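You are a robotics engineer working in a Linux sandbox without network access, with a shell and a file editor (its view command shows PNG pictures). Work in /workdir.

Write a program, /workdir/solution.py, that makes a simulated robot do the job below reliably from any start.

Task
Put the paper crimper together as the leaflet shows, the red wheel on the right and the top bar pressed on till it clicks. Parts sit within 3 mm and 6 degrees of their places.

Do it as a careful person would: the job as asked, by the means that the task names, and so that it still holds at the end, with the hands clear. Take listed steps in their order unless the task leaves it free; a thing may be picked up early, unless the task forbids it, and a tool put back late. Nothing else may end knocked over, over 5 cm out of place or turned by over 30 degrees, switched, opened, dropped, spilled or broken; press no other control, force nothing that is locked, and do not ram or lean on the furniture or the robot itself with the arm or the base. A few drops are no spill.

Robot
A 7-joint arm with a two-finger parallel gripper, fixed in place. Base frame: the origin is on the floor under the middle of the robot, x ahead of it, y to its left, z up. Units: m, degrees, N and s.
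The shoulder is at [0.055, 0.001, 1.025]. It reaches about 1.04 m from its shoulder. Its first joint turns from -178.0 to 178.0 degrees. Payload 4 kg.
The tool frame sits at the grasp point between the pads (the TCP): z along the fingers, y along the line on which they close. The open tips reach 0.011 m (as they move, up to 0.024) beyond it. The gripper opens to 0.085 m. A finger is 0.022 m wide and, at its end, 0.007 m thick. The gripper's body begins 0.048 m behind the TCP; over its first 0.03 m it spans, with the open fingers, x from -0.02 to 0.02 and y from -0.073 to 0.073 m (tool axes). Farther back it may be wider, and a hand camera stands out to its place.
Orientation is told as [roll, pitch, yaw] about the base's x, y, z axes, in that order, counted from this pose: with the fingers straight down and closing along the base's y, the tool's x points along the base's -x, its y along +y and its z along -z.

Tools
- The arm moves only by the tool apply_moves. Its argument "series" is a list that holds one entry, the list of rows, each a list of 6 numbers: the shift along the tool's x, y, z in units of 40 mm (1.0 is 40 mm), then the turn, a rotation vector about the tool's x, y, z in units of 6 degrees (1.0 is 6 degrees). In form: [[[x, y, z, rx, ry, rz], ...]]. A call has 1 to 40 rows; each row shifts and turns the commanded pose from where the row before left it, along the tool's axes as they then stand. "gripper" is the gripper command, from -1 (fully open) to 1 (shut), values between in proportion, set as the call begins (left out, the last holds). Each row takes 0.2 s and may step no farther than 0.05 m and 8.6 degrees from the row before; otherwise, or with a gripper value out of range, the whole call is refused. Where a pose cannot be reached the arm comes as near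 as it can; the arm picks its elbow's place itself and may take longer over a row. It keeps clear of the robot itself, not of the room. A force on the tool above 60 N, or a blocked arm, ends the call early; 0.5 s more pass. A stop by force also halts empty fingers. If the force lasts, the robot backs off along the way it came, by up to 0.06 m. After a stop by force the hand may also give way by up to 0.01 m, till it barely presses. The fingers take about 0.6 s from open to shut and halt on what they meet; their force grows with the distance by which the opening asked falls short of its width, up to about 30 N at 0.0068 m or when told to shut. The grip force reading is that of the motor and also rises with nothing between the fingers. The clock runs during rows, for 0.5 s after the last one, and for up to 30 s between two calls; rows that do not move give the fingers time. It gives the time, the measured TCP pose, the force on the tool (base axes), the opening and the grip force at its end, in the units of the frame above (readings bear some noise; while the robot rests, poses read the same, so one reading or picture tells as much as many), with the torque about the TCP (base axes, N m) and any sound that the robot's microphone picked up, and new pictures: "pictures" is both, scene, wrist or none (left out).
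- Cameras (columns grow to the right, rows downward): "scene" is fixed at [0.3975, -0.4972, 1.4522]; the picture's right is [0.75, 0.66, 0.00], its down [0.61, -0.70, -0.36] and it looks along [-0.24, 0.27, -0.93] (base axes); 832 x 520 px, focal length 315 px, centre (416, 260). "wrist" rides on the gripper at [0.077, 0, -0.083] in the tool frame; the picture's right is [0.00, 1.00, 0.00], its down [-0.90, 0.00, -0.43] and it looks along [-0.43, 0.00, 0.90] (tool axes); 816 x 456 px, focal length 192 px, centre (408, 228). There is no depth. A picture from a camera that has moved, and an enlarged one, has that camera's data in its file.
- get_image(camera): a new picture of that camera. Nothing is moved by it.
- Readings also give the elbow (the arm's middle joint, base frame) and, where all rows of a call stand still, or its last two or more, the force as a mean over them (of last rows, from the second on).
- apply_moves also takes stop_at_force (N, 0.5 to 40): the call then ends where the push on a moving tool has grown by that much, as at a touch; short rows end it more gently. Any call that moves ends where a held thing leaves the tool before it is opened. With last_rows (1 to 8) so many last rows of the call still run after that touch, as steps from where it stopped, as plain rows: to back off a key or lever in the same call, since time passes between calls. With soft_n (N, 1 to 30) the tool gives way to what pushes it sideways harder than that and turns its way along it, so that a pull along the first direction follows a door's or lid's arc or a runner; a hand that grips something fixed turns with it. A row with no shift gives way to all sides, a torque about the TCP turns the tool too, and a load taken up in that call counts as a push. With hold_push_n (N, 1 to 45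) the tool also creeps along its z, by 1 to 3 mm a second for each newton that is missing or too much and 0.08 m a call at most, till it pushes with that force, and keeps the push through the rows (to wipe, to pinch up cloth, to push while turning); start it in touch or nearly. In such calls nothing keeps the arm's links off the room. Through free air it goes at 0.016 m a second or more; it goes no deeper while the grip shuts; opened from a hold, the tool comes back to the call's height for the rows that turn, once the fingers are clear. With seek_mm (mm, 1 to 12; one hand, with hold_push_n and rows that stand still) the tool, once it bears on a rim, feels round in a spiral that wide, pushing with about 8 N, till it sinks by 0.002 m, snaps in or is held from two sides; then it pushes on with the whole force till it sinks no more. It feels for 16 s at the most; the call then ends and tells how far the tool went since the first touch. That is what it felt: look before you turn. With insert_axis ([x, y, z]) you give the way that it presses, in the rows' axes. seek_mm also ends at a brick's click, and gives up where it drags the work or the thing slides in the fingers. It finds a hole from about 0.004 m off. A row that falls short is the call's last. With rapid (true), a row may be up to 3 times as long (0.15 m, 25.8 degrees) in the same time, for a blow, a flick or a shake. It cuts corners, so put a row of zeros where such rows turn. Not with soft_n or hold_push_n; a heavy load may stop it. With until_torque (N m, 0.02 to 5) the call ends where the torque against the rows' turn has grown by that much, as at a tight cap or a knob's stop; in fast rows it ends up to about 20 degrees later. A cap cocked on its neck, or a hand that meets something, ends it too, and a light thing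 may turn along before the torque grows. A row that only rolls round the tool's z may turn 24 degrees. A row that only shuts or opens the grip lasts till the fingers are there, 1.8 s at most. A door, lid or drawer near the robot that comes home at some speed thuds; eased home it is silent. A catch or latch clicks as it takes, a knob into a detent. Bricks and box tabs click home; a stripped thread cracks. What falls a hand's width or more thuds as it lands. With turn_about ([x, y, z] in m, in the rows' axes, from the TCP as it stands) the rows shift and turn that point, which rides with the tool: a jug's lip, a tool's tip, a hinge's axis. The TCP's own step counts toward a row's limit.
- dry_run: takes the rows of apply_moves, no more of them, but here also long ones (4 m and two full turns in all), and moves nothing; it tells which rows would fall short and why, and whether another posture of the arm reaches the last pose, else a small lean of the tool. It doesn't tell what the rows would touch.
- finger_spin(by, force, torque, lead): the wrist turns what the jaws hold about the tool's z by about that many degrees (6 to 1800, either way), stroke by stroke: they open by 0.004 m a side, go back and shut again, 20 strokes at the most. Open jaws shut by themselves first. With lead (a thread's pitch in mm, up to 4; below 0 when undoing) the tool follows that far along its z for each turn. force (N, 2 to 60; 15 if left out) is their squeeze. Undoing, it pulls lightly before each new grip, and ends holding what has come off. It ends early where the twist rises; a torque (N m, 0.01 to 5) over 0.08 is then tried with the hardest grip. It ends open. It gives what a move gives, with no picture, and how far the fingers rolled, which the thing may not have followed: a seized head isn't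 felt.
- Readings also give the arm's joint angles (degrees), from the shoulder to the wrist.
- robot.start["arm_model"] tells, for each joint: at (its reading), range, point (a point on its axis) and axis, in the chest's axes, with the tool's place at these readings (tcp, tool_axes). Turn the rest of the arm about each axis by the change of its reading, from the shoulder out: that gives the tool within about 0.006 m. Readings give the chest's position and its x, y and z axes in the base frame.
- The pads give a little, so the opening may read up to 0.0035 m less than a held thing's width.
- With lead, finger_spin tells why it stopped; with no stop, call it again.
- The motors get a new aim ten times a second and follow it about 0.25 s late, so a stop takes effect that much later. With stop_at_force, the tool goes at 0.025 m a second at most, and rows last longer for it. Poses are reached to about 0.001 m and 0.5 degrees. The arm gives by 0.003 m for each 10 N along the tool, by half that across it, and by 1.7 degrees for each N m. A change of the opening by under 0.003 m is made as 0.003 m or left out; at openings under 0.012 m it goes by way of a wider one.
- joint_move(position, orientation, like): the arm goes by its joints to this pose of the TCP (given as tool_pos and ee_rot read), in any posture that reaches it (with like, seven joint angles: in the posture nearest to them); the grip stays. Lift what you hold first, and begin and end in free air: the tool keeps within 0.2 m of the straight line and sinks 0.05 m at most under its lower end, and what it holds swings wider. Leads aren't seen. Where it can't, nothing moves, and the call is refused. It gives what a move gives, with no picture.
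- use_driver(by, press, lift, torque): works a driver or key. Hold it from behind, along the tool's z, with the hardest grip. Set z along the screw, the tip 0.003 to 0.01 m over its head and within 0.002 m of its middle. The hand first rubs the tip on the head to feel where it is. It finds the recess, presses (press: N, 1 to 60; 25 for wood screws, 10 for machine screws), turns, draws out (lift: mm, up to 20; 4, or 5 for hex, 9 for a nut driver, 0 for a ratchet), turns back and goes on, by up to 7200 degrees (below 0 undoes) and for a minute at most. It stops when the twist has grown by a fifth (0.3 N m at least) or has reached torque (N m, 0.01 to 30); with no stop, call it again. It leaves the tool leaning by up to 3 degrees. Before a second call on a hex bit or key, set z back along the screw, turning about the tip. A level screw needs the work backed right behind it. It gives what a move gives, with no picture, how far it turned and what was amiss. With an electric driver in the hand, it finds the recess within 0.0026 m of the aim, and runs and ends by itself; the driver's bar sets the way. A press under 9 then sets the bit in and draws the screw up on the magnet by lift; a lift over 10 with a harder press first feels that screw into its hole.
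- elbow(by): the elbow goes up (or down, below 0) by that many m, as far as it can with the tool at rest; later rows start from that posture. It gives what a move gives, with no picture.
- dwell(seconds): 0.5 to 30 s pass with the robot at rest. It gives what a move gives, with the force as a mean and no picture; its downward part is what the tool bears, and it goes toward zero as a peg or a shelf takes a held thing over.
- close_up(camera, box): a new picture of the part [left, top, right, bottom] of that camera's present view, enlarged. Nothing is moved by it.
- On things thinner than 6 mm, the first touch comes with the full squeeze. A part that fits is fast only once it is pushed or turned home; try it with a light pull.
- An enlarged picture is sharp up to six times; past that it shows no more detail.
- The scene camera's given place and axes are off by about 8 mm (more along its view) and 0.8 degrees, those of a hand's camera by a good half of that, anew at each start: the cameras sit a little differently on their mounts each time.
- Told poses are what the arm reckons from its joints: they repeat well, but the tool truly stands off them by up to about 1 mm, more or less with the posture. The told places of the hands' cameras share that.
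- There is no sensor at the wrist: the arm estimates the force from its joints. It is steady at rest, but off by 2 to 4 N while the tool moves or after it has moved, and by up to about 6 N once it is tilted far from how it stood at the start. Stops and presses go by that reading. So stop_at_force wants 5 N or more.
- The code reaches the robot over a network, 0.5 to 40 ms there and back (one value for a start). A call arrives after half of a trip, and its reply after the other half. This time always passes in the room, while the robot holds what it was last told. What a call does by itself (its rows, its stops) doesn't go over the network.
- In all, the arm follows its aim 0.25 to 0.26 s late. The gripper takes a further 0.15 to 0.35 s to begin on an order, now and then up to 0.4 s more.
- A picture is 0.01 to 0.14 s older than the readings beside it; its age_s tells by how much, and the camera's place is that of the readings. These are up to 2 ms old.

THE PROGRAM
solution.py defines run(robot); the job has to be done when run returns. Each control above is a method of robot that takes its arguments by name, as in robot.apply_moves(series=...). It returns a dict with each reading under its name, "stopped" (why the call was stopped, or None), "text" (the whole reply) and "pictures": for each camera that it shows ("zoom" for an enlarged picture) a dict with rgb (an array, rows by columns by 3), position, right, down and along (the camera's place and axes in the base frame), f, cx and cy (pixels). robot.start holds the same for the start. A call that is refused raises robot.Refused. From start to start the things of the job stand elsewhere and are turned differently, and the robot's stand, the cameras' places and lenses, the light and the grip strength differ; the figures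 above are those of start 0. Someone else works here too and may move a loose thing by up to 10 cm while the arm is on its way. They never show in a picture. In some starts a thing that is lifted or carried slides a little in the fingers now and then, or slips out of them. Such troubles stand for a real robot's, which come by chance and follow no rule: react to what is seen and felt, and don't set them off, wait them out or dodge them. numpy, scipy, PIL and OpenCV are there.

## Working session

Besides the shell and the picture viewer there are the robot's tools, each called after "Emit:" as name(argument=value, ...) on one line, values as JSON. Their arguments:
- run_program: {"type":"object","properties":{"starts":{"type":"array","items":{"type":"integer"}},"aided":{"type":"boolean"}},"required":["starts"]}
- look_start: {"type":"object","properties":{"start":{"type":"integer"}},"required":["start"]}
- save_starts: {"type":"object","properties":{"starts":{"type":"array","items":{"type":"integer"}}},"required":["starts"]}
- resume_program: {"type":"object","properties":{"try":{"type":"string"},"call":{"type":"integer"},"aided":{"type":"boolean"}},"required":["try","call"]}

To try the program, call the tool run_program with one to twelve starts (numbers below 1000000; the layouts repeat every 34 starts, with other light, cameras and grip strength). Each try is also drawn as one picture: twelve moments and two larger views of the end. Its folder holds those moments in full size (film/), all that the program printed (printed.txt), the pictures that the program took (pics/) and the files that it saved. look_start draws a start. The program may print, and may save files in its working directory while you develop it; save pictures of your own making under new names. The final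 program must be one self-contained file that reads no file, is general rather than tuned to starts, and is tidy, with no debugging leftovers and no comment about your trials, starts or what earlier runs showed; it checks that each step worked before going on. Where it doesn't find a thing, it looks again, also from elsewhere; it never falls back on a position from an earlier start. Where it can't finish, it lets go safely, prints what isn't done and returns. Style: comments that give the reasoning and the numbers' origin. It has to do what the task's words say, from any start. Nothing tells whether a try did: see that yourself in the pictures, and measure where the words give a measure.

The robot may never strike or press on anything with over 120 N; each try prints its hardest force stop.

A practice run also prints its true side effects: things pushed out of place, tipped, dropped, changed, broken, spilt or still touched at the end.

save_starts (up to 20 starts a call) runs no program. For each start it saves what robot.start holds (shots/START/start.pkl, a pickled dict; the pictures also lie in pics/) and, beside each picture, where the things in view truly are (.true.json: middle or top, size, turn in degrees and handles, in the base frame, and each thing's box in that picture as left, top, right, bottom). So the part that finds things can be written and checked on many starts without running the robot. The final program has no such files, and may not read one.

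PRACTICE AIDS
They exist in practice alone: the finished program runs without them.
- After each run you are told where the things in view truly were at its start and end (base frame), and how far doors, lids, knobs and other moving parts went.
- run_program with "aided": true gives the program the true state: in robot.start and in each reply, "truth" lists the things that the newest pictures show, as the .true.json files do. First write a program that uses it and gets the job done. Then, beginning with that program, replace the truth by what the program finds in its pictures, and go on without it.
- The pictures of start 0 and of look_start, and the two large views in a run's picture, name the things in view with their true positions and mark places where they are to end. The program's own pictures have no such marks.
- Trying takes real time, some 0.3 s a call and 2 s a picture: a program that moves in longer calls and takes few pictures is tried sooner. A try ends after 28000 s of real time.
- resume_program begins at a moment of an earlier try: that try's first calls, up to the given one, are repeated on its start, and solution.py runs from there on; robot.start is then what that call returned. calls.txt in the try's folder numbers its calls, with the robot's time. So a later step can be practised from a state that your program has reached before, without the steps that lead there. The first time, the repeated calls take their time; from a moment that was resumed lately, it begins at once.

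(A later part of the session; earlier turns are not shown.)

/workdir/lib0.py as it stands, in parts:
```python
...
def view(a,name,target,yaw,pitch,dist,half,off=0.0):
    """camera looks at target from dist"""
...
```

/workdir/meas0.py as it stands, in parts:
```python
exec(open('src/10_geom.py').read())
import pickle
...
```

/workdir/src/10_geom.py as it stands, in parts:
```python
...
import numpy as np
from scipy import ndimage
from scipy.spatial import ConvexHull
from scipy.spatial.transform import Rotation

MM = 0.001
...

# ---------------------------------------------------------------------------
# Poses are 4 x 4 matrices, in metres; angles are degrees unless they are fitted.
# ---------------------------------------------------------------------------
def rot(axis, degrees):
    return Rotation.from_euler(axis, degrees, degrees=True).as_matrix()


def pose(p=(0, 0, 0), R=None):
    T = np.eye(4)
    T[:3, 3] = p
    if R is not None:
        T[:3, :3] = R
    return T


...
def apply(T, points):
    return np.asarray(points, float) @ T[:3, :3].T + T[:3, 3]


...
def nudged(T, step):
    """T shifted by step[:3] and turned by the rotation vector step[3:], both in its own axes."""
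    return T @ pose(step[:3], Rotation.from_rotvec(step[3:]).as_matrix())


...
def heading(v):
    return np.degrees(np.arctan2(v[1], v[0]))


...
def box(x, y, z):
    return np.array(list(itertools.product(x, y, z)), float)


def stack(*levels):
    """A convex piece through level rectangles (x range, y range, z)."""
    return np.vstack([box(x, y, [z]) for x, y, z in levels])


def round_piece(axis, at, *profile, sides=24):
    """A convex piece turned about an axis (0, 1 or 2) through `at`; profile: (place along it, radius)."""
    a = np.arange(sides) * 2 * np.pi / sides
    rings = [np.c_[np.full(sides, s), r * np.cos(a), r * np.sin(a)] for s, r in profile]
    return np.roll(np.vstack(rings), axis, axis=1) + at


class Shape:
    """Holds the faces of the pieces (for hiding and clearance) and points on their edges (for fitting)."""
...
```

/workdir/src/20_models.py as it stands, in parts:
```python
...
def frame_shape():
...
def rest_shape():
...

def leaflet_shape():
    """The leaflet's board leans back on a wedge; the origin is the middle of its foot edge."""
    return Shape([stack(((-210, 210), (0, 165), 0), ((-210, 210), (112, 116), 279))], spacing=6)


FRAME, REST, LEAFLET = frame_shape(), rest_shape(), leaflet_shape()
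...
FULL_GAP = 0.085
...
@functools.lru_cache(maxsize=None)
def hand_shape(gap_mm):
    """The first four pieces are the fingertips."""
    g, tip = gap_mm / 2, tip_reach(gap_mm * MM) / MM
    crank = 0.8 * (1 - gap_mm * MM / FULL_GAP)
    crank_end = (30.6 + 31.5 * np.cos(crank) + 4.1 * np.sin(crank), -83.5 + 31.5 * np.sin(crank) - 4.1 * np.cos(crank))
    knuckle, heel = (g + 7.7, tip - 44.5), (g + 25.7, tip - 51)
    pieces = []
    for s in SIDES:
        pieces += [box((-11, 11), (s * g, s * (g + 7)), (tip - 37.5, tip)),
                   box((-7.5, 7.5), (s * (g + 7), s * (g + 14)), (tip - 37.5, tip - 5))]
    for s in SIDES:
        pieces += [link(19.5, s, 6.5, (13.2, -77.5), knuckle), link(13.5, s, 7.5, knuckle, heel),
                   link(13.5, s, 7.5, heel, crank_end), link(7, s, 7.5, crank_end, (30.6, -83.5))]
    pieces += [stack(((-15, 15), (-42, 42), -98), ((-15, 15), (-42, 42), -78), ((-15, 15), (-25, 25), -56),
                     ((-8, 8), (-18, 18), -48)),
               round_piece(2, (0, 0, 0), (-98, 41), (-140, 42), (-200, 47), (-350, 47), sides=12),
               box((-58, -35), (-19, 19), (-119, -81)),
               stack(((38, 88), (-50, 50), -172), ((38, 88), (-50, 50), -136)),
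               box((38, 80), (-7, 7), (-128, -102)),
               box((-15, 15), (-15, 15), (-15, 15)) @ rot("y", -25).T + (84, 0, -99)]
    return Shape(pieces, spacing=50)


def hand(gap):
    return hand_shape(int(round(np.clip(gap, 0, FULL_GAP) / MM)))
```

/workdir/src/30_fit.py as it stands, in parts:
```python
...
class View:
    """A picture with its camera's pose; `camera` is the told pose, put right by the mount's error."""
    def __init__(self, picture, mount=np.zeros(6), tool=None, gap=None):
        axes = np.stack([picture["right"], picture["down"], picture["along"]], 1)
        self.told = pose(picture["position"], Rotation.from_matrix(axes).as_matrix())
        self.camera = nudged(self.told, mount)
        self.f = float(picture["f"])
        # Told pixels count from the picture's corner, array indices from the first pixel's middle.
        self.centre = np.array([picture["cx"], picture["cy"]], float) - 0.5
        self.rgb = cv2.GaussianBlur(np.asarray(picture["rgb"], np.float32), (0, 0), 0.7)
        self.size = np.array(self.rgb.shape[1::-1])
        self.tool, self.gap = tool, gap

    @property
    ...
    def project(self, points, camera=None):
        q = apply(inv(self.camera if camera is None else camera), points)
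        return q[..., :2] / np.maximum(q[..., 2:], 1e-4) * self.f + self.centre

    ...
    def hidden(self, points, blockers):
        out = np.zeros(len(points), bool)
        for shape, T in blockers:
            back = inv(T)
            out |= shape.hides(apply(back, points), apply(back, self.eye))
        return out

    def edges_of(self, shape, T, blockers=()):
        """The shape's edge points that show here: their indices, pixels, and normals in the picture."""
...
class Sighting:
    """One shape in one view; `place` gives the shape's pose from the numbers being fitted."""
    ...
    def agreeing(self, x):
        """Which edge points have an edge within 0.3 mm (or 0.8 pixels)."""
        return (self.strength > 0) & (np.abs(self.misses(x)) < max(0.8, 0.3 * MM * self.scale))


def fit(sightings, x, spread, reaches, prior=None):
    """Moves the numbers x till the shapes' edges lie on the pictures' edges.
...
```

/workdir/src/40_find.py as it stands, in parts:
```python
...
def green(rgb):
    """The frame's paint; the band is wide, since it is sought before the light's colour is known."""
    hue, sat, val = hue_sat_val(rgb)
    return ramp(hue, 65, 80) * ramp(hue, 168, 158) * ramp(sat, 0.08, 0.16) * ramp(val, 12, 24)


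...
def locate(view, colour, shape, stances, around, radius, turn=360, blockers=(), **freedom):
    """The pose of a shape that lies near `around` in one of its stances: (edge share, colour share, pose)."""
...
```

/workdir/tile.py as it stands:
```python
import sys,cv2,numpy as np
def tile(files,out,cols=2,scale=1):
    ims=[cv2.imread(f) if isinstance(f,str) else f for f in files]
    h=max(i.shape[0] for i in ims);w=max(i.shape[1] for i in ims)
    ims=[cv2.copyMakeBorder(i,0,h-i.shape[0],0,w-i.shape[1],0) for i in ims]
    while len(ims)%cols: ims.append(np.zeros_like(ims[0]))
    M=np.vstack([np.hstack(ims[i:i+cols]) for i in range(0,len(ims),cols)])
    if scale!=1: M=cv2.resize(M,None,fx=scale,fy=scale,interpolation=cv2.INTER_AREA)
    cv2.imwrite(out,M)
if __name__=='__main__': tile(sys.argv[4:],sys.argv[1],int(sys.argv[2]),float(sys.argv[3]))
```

View /workdir/v/s0.png

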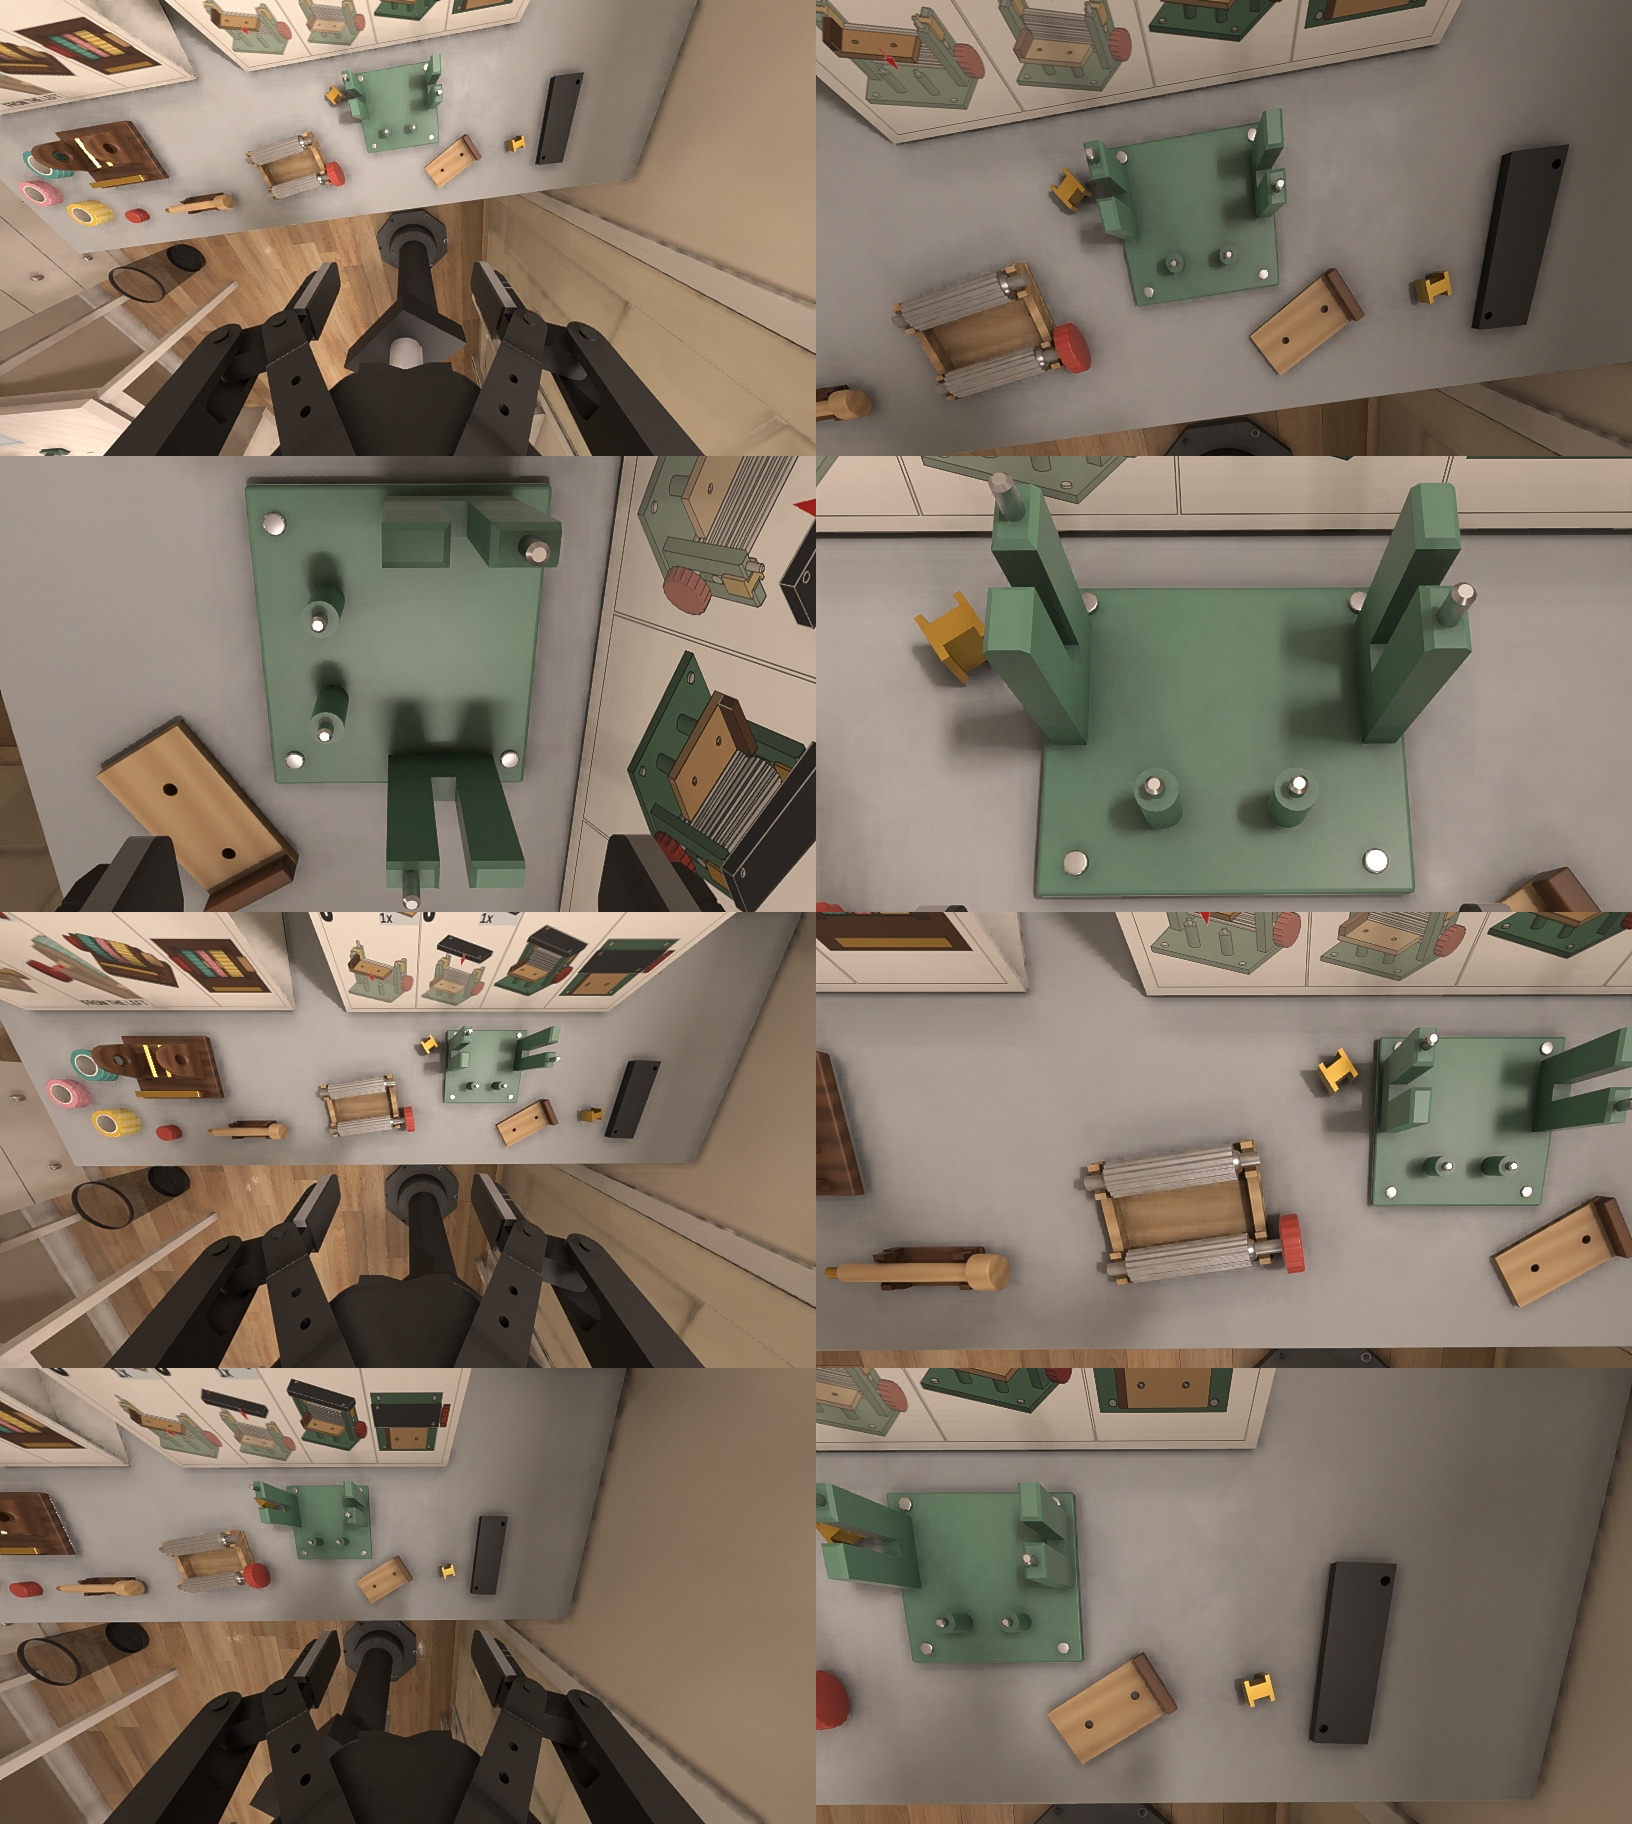

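```bash
cd /workdir; export OMP_NUM_THREADS=1; python -c "
import pickle,cv2,numpy as np
from tile import tile
ims=[]
for s in range(1,12):
    d=pickle.load(open(f'runs/010_start{s}/data.pkl','rb'))
    ims+=[np.ascontiguousarray(d[k][0]['rgb'][:,:,::-1]) for k in ['zL','zR']]
tile(ims,f'v/s.png',4,0.6)
"
```

```text
(no output)
```

View /workdir/v/s.png

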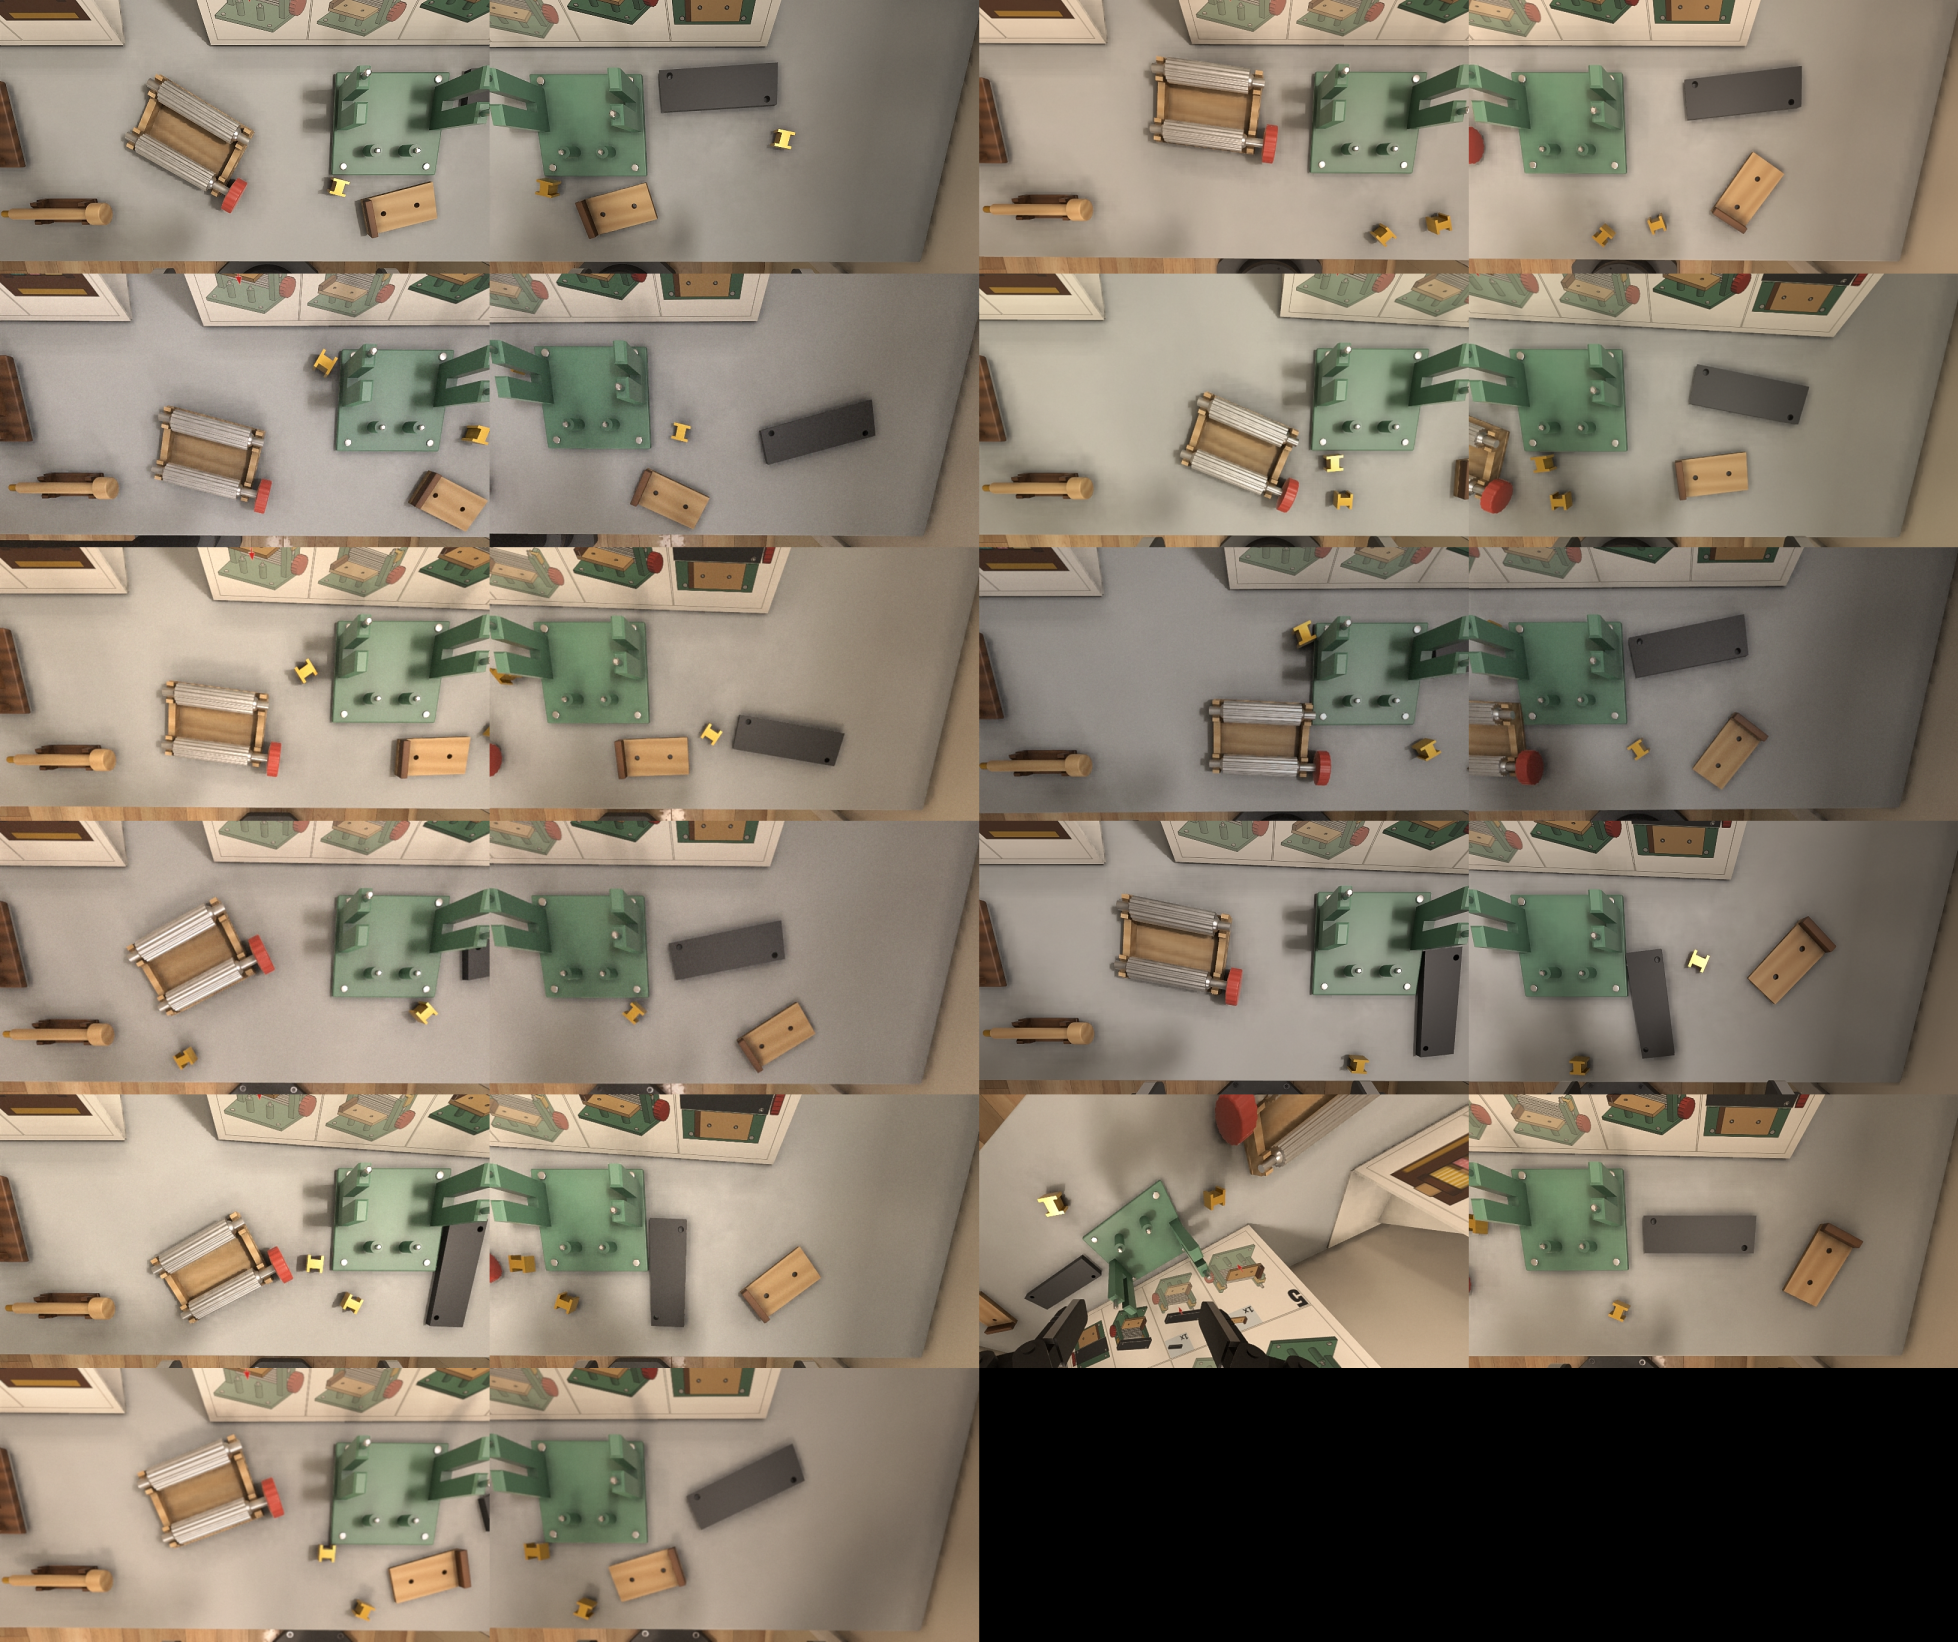

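```bash
cd /workdir; export OMP_NUM_THREADS=1; for s in 0 3 5 6 9 10; do echo $s; grep -v '^$' runs/010_start$s/printed.txt | cut -c1-70 | head -8; done
cat > dev.py <<'E'
import glob,pickle,json,time,sys
for f in sorted(glob.glob('/workdir/src/[1-8]*.py')): exec(open(f).read())
from tile import tile
np.set_printoptions(precision=3,suppress=True,linewidth=200)
def draw(v,items,up=1,blockers=()):
    im=np.ascontiguousarray(np.clip(v.rgb[:,:,::-1],0,255).astype(np.uint8))
    if up!=1: im=cv2.resize(im,None,fx=up,fy=up,interpolation=cv2.INTER_CUBIC)
    for S,T in items:
        i,at,n=v.edges_of(S,T,blockers)
        for u in at:
            u=np.round((u+0.5)*up-0.5).astype(int)
            if 0<=u[0]<im.shape[1] and 0<=u[1]<im.shape[0]: im[u[1],u[0]]=(255,0,255)
    return im
E
cat > t2.py <<'E'
exec(open('dev.py').read())
def calib(d,names):
    views=[View(d[k][0],np.zeros(6),d[k][1],d[k][2]) for k in names]
    TF=d['TF']
    place=lambda x: nudged(TF,np.r_[x[6:9],0,0,x[9]])
    S=[Sighting(v,FRAME,place,[(hand(v.gap),v.tool)],(lambda x,v=v:nudged(v.told,x[:6]))) for v in views]
    x,sh=fit(S,np.zeros(10),np.array([.005]*3+[.01]*3+[.02]*3+[.05]),[8,6,4,3,2,1.5,1,.7,.5])
    return x,place(x),sh,[round(float(s.agreeing(x).mean()),2) for s in S]
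out={}
for s in range(12):
    d=pickle.load(open(f'runs/010_start{s}/data.pkl','rb'))
    for names in (['f0','c0','c1','c2','zL','zR'],['f0','c0','c2','zL','zR'],['c0','c2']):
        t=time.time();x,TF,sh,each=calib(d,names)
        print(s,x[:3]*1000,np.degrees(x[3:6]),TF[:3,3]*1000,round(heading(TF[:3,0]),2),each,round(time.time()-t,1))
        out.setdefault(s,(x[:6],TF))
pickle.dump(out,open('cal.pkl','wb'))
E
python t2.py
```

```text
0
True [-68.4, 34.2, -29.0, 64.3, 16.1, 85.3, -10.8] (np.float64(0.10967
frame 0.7379095163806553 0.9446199536323547 [ 0.46935574 -0.52201554  
True True [-66.6, 59.1, -45.1, 47.0, 37.4, 84.8, 80.0] (np.float64(0.0
False True [-63.0, 31.6, -7.2, 120.4, 23.4, -11.6, -11.6] (np.float64(
True True [-50.8, 52.9, 3.9, 47.8, -3.1, 79.6, -81.3] (np.float64(0.05
True [-50.3, 29.4, -18.1, 79.0, 11.8, 63.3, -14.4] (np.float64(0.16220
True [-77.9, 34.9, -18.0, 69.8, 7.6, 67.3, 16.2] (np.float64(0.1285205
3
True [55.1, 31.2, 25.3, 67.3, -12.8, 84.2, 10.2] (np.float64(0.1182708
frame 0.7073353293413174 0.8616389036178589 [0.53609739 0.45000746 0.7
True True [39.8, 52.4, -5.8, 48.4, 4.7, 79.2, 135.7] (np.float64(0.063
True True [7.1, 43.2, -16.2, 94.1, -44.7, 39.6, 106.4] (np.float64(0.2
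True True [53.8, 53.6, 31.9, 49.9, -25.2, 81.7, -29.8] (np.float64(0.0
True [48.0, 21.4, 12.3, 89.5, -14.1, 64.0, 58.9] (np.float64(0.2066138
True [26.5, 59.3, 10.1, 18.4, -18.4, 98.3, 65.0] (np.float64(0.0103296
5
True [21.8, 42.0, -26.3, 49.7, 17.2, 91.5, -8.8] (np.float64(0.0659985
frame 0.6354566385264774 0.9479125738143921 [0.65968028 0.39498036 0.7
True True [28.5, 68.5, -36.0, 17.9, 33.5, 96.6, 96.5] (np.float64(0.00
False True [9.4, 38.3, -22.3, 108.6, 16.3, -2.6, 6.2] (np.float64(0.29
True True [34.2, 65.9, 7.6, 19.2, -7.0, 95.0, -76.3] (np.float64(0.006
True [37.2, 34.1, -11.2, 69.4, 6.9, 67.0, -2.7] (np.float64(0.12563743
True [13.4, 44.8, -11.4, 49.6, 4.0, 77.0, 23.8] (np.float64(0.06562918
6
True [55.1, 24.8, 16.7, 76.5, -7.2, 79.8, 7.0] (np.float64(0.151928658
frame 0.6290064102564102 0.9096803665161133 [0.48749219 0.43926707 0.7
True True [43.8, 44.6, -4.1, 63.7, 3.0, 71.8, 87.0] (np.float64(0.1082
False True [36.1, 27.3, -13.5, 130.0, -22.5, -18.4, 22.7] (np.float64(
True False [42.0, 36.8, -6.0, 81.6, -175.6, -53.0, -175.2] (np.float64
True [22.9, 54.1, -90.5, 82.5, -116.8, -90.3, 117.7] (np.float64(0.182
True [-9.6, 59.1, -98.7, 84.2, -114.7, -92.4, 145.1] (np.float64(0.192
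9
True [49.6, 43.4, 31.3, 46.6, -20.8, 94.3, 10.9] (np.float64(0.0595484
frame 0.6417791898332009 0.9470923542976379 [0.63575247 0.43633038 0.7
True True [38.5, 68.1, 14.0, 14.8, -12.9, 97.5, 100.3] (np.float64(0.0
False True [12.9, 39.5, -27.0, 108.7, -54.1, -7.4, 72.7] (np.float64(0
True True [42.7, 68.9, 48.7, 16.6, -45.2, 99.6, -74.8] (np.float64(0.0
True [68.6, 39.0, 41.1, 67.5, -27.3, 72.2, 15.1] (np.float64(0.1196203
True [37.9, 45.5, 38.5, 54.1, -32.7, 79.9, 38.3] (np.float64(0.0798619
10
False [175.1, -50.2, 94.7, 69.8, 50.9, 98.8, -14.0] (np.float64(0.1279
frame 0.6497754971135343 0.9508523941040039 [0.59933505 0.39938733 0.7
True False [175.2, -50.4, 94.6, 69.7, 51.1, 98.8, -12.9] (np.float64(0
False True [163.3, -57.2, 106.2, 120.2, 111.8, 42.6, -77.8] (np.float6
True False [175.3, -67.0, 93.1, 86.6, 78.1, 74.2, 109.9] (np.float64(0
False [175.3, -66.2, 94.1, 86.5, 77.0, 73.2, 108.6] (np.float64(0.1932
True [167.9, -50.1, 108.0, 68.8, 48.0, 80.5, -6.7] (np.float64(0.12436
0 [ 1.521 -0.325 -3.446] [-0.218  0.187  0.107] [ 467.777 -523.951  738.371] -135.04 [nan, nan, nan, nan, nan, nan] 0.4
0 [ 0.779 -0.866 -2.813] [-0.242  0.31   0.192] [ 467.685 -524.234  737.603] -135.11 [nan, nan, nan, nan, nan] 0.3
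0 [ 0.395 -2.49  -1.195] [-0.406  0.433  0.182] [ 467.588 -524.417  735.907] -134.99 [0.83, 0.8] 0.3
1 [2.62  3.564 0.854] [ 0.14  -0.147 -0.03 ] [594.889 326.224 739.722] -45.01 [0.73, 0.69, 0.88, 0.85, 0.77, 0.81] 1.0
1 [2.403 3.389 0.939] [ 0.119 -0.109 -0.001] [594.995 326.149 739.673] -45.04 [0.71, 0.78, 0.87, 0.77, 0.81] 0.7
1 [2.367 2.86  1.358] [ 0.014 -0.095 -0.086] [594.991 326.149 739.347] -44.97 [0.79, 0.86] 0.3
2 [ 1.373  1.735 -4.753] [ 0.175 -0.353  0.092] [484.013 352.096 738.217] -44.81 [nan, nan, nan, nan, nan, nan] 0.2
2 [ 1.15   3.22  -6.595] [ 0.288 -0.307  0.14 ] [484.041 351.868 741.019] -44.84 [nan, nan, nan, nan, nan] 0.1
2 [ 1.967 -0.354 -0.28 ] [ 0.478  0.09  -0.027] [483.27  350.614 734.683] -45.26 [0.11, 0.14] 0.3
3 [ 0.336 -5.267 -0.683] [-0.25   0.021 -0.408] [538.543 453.359 739.677] -0.0 [0.56, 0.65, 0.86, 0.75, 0.76, 0.74] 0.9
3 [ 0.846 -4.192 -2.544] [-0.181 -0.051 -0.465] [538.407 453.267 741.57 ] 0.12 [0.74, 0.76, 0.81, 0.75, 0.75] 0.8
3 [ 1.504 -2.55  -1.212] [-0.107 -0.256 -0.172] [536.794 453.294 740.987] -0.22 [0.35, 0.83] 0.3
4 [2.255 1.269 2.568] [-0.147 -0.145  0.298] [531.92  397.948 740.423] -45.09 [0.67, 0.15, 0.5, 0.11, 0.71, 0.75] 0.9
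4 [2.656 0.827 0.642] [-0.255 -0.158  0.278] [532.38  398.143 741.268] -45.04 [0.71, 0.15, 0.11, 0.77, 0.76] 0.7
4 [ 1.215 -0.2   -0.075] [-0.454  0.493  0.207] [531.224 399.452 741.119] -44.7 [0.2, 0.12] 0.3
5 [ 0.224  0.107 -0.614] [ 0.226 -0.47   0.169] [660.73  398.22  736.192] -45.05 [0.44, 0.21, 0.84, 0.17, 0.18, 0.33] 0.9
5 [ 0.472 -1.559  0.687] [ 0.255 -0.626 -0.083] [660.436 398.241 736.69 ] -44.89 [0.59, 0.24, 0.18, 0.72, 0.71] 0.7
5 [ 0.33   0.181 -0.185] [ 0.631 -0.576 -0.286] [660.073 397.595 735.67 ] -44.81 [0.26, 0.24] 0.3
6 [2.838 1.445 5.853] [ 0.433  0.287 -0.275] [488.882 436.134 740.31 ] -45.02 [0.69, 0.21, 0.72, 0.9, 0.73, 0.77] 0.9
6 [ 0.95  -0.975  4.069] [ 0.333  0.238 -0.362] [488.644 439.426 741.288] -44.95 [0.7, 0.17, 0.88, 0.69, 0.75] 0.8
6 [-0.169  0.094  0.146] [0.385 0.274 0.111] [488.112 440.122 745.332] -45.39 [0.16, 0.89] 0.4
7 [-1.464 -0.737  3.621] [ 0.442 -0.132  0.087] [631.118 362.098 739.702] -44.95 [0.63, 0.78, 0.82, 0.78, 0.69, 0.69] 0.9
7 [-1.513 -1.119  4.195] [ 0.403 -0.114  0.075] [631.088 362.107 739.203] -44.93 [0.67, 0.77, 0.77, 0.7, 0.71] 0.7
7 [-1.528  0.808  0.365] [ 0.433 -0.106 -0.033] [631.074 362.128 743.383] -44.85 [0.78, 0.78] 0.3
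8 [ 0.337  1.74  -4.744] [-0.405 -0.162  0.222] [595.906 400.822 737.62 ] -44.97 [nan, nan, nan, nan, nan, nan] 0.2
8 [ 0.414  1.927 -5.12 ] [-0.4   -0.172  0.219] [595.891 400.805 738.038] -44.95 [nan, nan, nan, nan, nan] 0.2
8 [2.053 1.266 0.579] [-0.488 -0.058 -0.055] [595.553 397.562 732.348] -44.61 [0.79, 0.86] 0.3
9 [ 1.763  2.624 -0.754] [-0.718 -0.378  0.053] [631.234 432.424 739.029] -45.05 [0.7, 0.87, 0.87, 0.82, 0.75, 0.76] 0.9
9 [ 2.03   1.183 -3.338] [-0.942 -0.339  0.15 ] [632.301 432.413 740.853] -45.08 [nan, nan, nan, nan, nan] 0.4
9 [0.366 0.738 0.302] [-0.512 -0.278 -0.138] [633.25  431.966 736.682] -44.79 [0.21, 0.78] 0.3
10 [1.94  2.335 4.543] [ 0.15   0.014 -1.127] [595.367 398.338 739.077] -44.86 [0.64, 0.78, 0.84, 0.82, 0.8, 0.79] 0.9
10 [2.456 3.799 1.011] [ 0.197 -0.121 -0.804] [596.422 397.934 743.328] -45.26 [0.66, 0.78, 0.39, 0.37, 0.79] 0.7
10 [2.077 2.603 1.85 ] [ 0.146 -0.378 -0.24 ] [597.108 398.017 741.661] -45.88 [0.77, 0.2] 0.3
11 [1.269 0.928 6.095] [ 0.293 -0.246 -0.332] [491.978 503.225 738.506] -44.88 [0.51, 0.32, 0.81, 0.73, 0.64, 0.7] 0.9
11 [1.127 1.878 3.029] [ 0.283 -0.25  -0.349] [491.706 503.345 741.623] -44.86 [0.59, 0.35, 0.73, 0.63, 0.69] 0.7
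11 [1.191 1.488 0.495] [-0.046 -0.275 -0.052] [491.827 503.367 744.193] -45.2 [0.32, 0.85] 0.3/workdir/t2.py:8: RuntimeWarning: Mean of empty slice.
  return x,place(x),sh,[round(float(s.agreeing(x).mean()),2) for s in S]
numpy/_core/_methods.py:144: RuntimeWarning: invalid value encountered in scalar divide
  ret = ret.dtype.type(ret / rcount)
```

```bash
cd /workdir; export OMP_NUM_THREADS=1
python - <<'E'
s=open('src/20_models.py').read()
a=s.index('def leaflet_shape');b=s.index('# ---------------------------------------------------------------------------\n# The hand')
s=s[:a]+'''FRAME, REST = frame_shape(), rest_shape()
LEAFLET_LEAN = 22.0     # the leaflets stand behind the work and lean back by this much


'''+s[b:]
s=s.replace('''def hand_shape(gap_mm):
    """The first four pieces are the fingertips."""''','''def hand_shape(gap_mm, whole):''')
s=s.replace('''    pieces += [stack(((-15, 15), (-42, 42), -98), ((-15, 15), (-42, 42), -78), ((-15, 15), (-25, 25), -56),
                     ((-8, 8), (-18, 18), -48)),
               round_piece(2, (0, 0, 0), (-98, 41), (-140, 42), (-200, 47), (-350, 47), sides=12),
               box((-58, -35), (-19, 19), (-119, -81)),
               stack(((38, 88), (-50, 50), -172), ((38, 88), (-50, 50), -136)),
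               box((38, 80), (-7, 7), (-128, -102)),
               box((-15, 15), (-15, 15), (-15, 15)) @ rot("y", -25).T + (84, 0, -99)]
    return Shape(pieces, spacing=50)


def hand(gap):
    return hand_shape(int(round(np.clip(gap, 0, FULL_GAP) / MM)))
''','''    pieces.append(stack(((-15, 15), (-42, 42), -98), ((-15, 15), (-42, 42), -78), ((-15, 15), (-25, 25), -56),
                        ((-8, 8), (-18, 18), -48)))
    if whole:
        pieces += [round_piece(2, (0, 0, 0), (-98, 41), (-140, 42), (-200, 47), (-350, 47), sides=12),
                   box((-58, -35), (-19, 19), (-119, -81)),
                   stack(((38, 88), (-50, 50), -172), ((38, 88), (-50, 50), -136)),
                   box((38, 80), (-7, 7), (-128, -102)),
                   box((-15, 15), (-15, 15), (-15, 15)) @ rot("y", -25).T + (84, 0, -99)]
    return Shape(pieces, spacing=50)


def hand(gap, whole=True):
    """The whole hand with its wrist and camera, or only what lies before the camera's lens."""
    return hand_shape(int(round(np.clip(gap, 0, FULL_GAP) / MM)), whole)
''')
open('src/20_models.py','w').write(s)
s=open('src/10_geom.py').read()
s=s.replace("from scipy import ndimage\n","from scipy import ndimage\nfrom scipy.optimize import least_squares\n")
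open('src/10_geom.py','w').write(s)
s=open('src/30_fit.py').read()
s=s.replace('''        self.tool, self.gap = tool, gap
''','''        self.fingers = [] if tool is None else [(hand(gap, whole=False), tool)]
        self.tool = tool
''').replace('''        for shape, T in blockers:
            back''','''        for shape, T in [*blockers, *self.fingers]:
            back''')
open('src/30_fit.py','w').write(s)
E
cat >> src/40_find.py <<'E'


def calibrate(views, frames):
    """The error of the camera's mount and the frame's pose, from the frame as located in each view alone."""
    # The task gives the mount's error as about 5 mm and half a degree.
    spread = np.r_[[5 * MM] * 3, [0.01] * 3, [0.02] * 3, 0.05]
    seen = [view.project(apply(T, FRAME.corners[::8])) for view, T in zip(views, frames)]

    def place(x):
        return nudged(frames[0], np.r_[x[6:9], 0, 0, x[9]])

    def misses(x):
        at = [view.project(apply(place(x), FRAME.corners[::8]), nudged(view.told, x[:6])) for view in views]
        return np.r_[x / spread, (np.array(at) - seen).ravel() / 10]

    x = least_squares(misses, np.zeros(10), x_scale=spread).x
    sightings = [Sighting(view, FRAME, place, camera=lambda x, told=view.told: nudged(told, x[:6])) for view in views]
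    x, _ = fit(sightings, x, spread, [3, 2, 1.5, 1, 0.7, 0.5], prior=np.zeros(10))
    return x[:6], place(x), min(np.mean(s.agreeing(x)) for s in sightings)
E
cat > t2.py <<'E'
exec(open('dev.py').read())
out={}
for s in range(12):
    d=pickle.load(open(f'runs/010_start{s}/data.pkl','rb'))
    V={k:View(d[k][0],np.zeros(6),d[k][1],d[k][2]) for k in ['f0','c0','c1','c2','zL','zR']}
    t=time.time();L={}
    for k,v in V.items():
        L[k]=locate(v,green(v.rgb),FRAME,[d['TF']],apply(d['TF'],FRAME.corners.mean(0)),0.025,turn=1,sink=0.01,tilt=1)
    print(s,[np.round(l[:2],2).tolist() for l in L.values()],round(time.time()-t,1))
    for names in (['f0','c0','c1','c2','zL','zR'],['f0','c0','c2','zL','zR']):
        names=[k for k in names if L[k][0]>0.45]
        F=[L[k][2] for k in names];F[0]=pose(F[0][:3,3],rot('z',heading(F[0][:3,0])))
        t=time.time();x,TF,sh=calibrate([V[k] for k in names],F)
        print('  ',x[:3]*1000,np.degrees(x[3:6]),TF[:3,3]*1000,round(heading(TF[:3,0]),2),round(sh,2),round(time.time()-t,1))
        out.setdefault(s,(x[:6],TF))
pickle.dump(out,open('cal.pkl','wb'))
E
python t2.py
```

```text
0 [[0.77, 0.94], [0.86, 0.82], [0.87, 0.94], [0.81, 0.96], [0.76, 0.79], [0.81, 0.95]] 0.6
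   [ 0.717 -0.732 -3.948] [-0.279  0.352  0.214] [ 467.597 -524.391  738.859] -135.06 0.24 0.5
   [-0.355 -1.506 -4.009] [-0.36   0.67   0.217] [ 467.917 -524.387  737.814] -134.91 0.35 0.3
1 [[0.73, 0.95], [0.8, 0.91], [0.88, 0.96], [0.86, 0.97], [0.77, 0.85], [0.8, 0.97]] 0.5
   [2.62  3.563 0.853] [ 0.14  -0.147 -0.03 ] [594.889 326.224 739.722] -45.01 0.69 0.4
   [ 4.444  2.353 10.836] [ 0.198 -0.52   0.343] [595.177 326.187 729.561] -45.39 0.22 0.4
2 [[0.75, 0.94], [0.82, 0.91], [0.81, 0.96], [0.75, 0.96], [0.77, 0.9], [0.82, 0.95]] 0.5
   [-2.914 -5.229 -8.108] [ 0.572 -0.328  0.205] [488.608 361.981 739.739] -44.91 0.47 0.5
   [ -6.101 -14.215  -9.088] [ 0.779 -0.461  0.592] [488.558 361.049 732.617] -45.48 0.1 0.4
3 [[0.74, 0.86], [0.82, 0.75], [0.86, 0.91], [0.82, 0.95], [0.75, 0.66], [0.77, 0.94]] 0.6
   [ 0.336 -5.267 -0.683] [-0.25   0.021 -0.408] [538.543 453.359 739.677] -0.0 0.56 0.5
   [  0.614 -10.042  -0.851] [-0.43  -0.031 -0.496] [538.169 453.426 738.248] 0.17 0.34 0.4
4 [[0.72, 0.96], [0.88, 0.95], [0.86, 0.97], [0.88, 0.97], [0.77, 0.93], [0.77, 0.97]] 0.5
   [-1.496  6.441  4.055] [-0.192 -0.189  0.264] [525.082 397.053 739.467] -45.02 0.69 0.5
   [-2.081 12.137  9.138] [-0.444 -0.214  0.293] [524.802 396.682 737.841] -45.04 0.15 0.4
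5 [[0.72, 0.95], [0.83, 0.91], [0.85, 0.95], [0.76, 0.95], [0.73, 0.91], [0.74, 0.95]] 0.5
   [ 3.611 -5.192 -4.357] [ 0.12  -0.456  0.002] [666.53  397.963 741.077] -45.05 0.26 0.5
   [  4.671 -12.871  -3.3  ] [ 0.168 -0.491  0.153] [667.173 397.977 734.18 ] -44.73 0.21 0.4
6 [[0.75, 0.91], [0.8, 0.72], [0.85, 0.9], [0.9, 0.9], [0.73, 0.63], [0.78, 0.95]] 0.5
   [5.282 3.89  7.059] [ 0.562  0.376 -0.231] [489.651 432.688 739.6  ] -44.99 0.66 0.5
   [11.201  9.428  2.621] [ 0.744  0.482 -0.611] [488.789 433.308 750.19 ] -44.69 0.13 0.4
7 [[0.7, 0.94], [0.79, 0.92], [0.83, 0.95], [0.78, 0.96], [0.72, 0.9], [0.74, 0.95]] 0.5
   [-1.464 -0.737  3.621] [ 0.442 -0.132  0.087] [631.118 362.098 739.702] -44.95 0.63 0.5
   [-0.616  1.395 -0.5  ] [ 0.577 -0.468  0.023] [630.537 362.177 746.688] -45.15 0.27 0.4
8 [[0.7, 0.91], [0.82, 0.81], [0.84, 0.94], [0.83, 0.96], [0.76, 0.74], [0.81, 0.96]] 0.5
   [ 2.457  4.52  -6.242] [-0.489 -0.202  0.319] [595.639 397.489 739.917] -45.01 0.72 0.5
   [ 1.306  6.255 -3.626] [-0.813  0.307  0.518] [595.778 397.488 732.399] -44.83 0.17 0.4
9 [[0.7, 0.95], [0.88, 0.92], [0.84, 0.95], [0.78, 0.96], [0.74, 0.9], [0.76, 0.94]] 0.5
   [ 1.763  2.624 -0.754] [-0.718 -0.378  0.053] [631.234 432.424 739.028] -45.05 0.71 0.5
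   [2.183 6.122 0.28 ] [-1.069 -0.475  0.321] [631.565 432.105 738.538] -45.44 0.26 0.4
10 [[0.72, 0.95], [0.78, 0.96], [0.83, 0.95], [0.85, 0.94], [0.79, 0.93], [0.79, 0.94]] 0.6
   [1.921 2.321 4.49 ] [ 0.139  0.02  -1.13 ] [595.341 398.314 739.117] -44.86 0.64 0.5
   [1.753 6.968 1.212] [-0.178 -0.015 -0.919] [596.162 395.966 746.283] -46.07 0.21 0.4
11 [[0.61, 0.94], [0.82, 0.93], [0.82, 0.93], [0.85, 0.94], [0.66, 0.9], [0.69, 0.93]] 0.6
   [-0.857  1.938  5.652] [ 0.12  -0.197 -0.307] [489.468 503.213 738.981] -44.89 0.5 0.5
   [-1.327  5.787  8.386] [ 0.415 -0.425 -0.298] [489.238 501.916 741.972] -45.02 0.27 0.4
```

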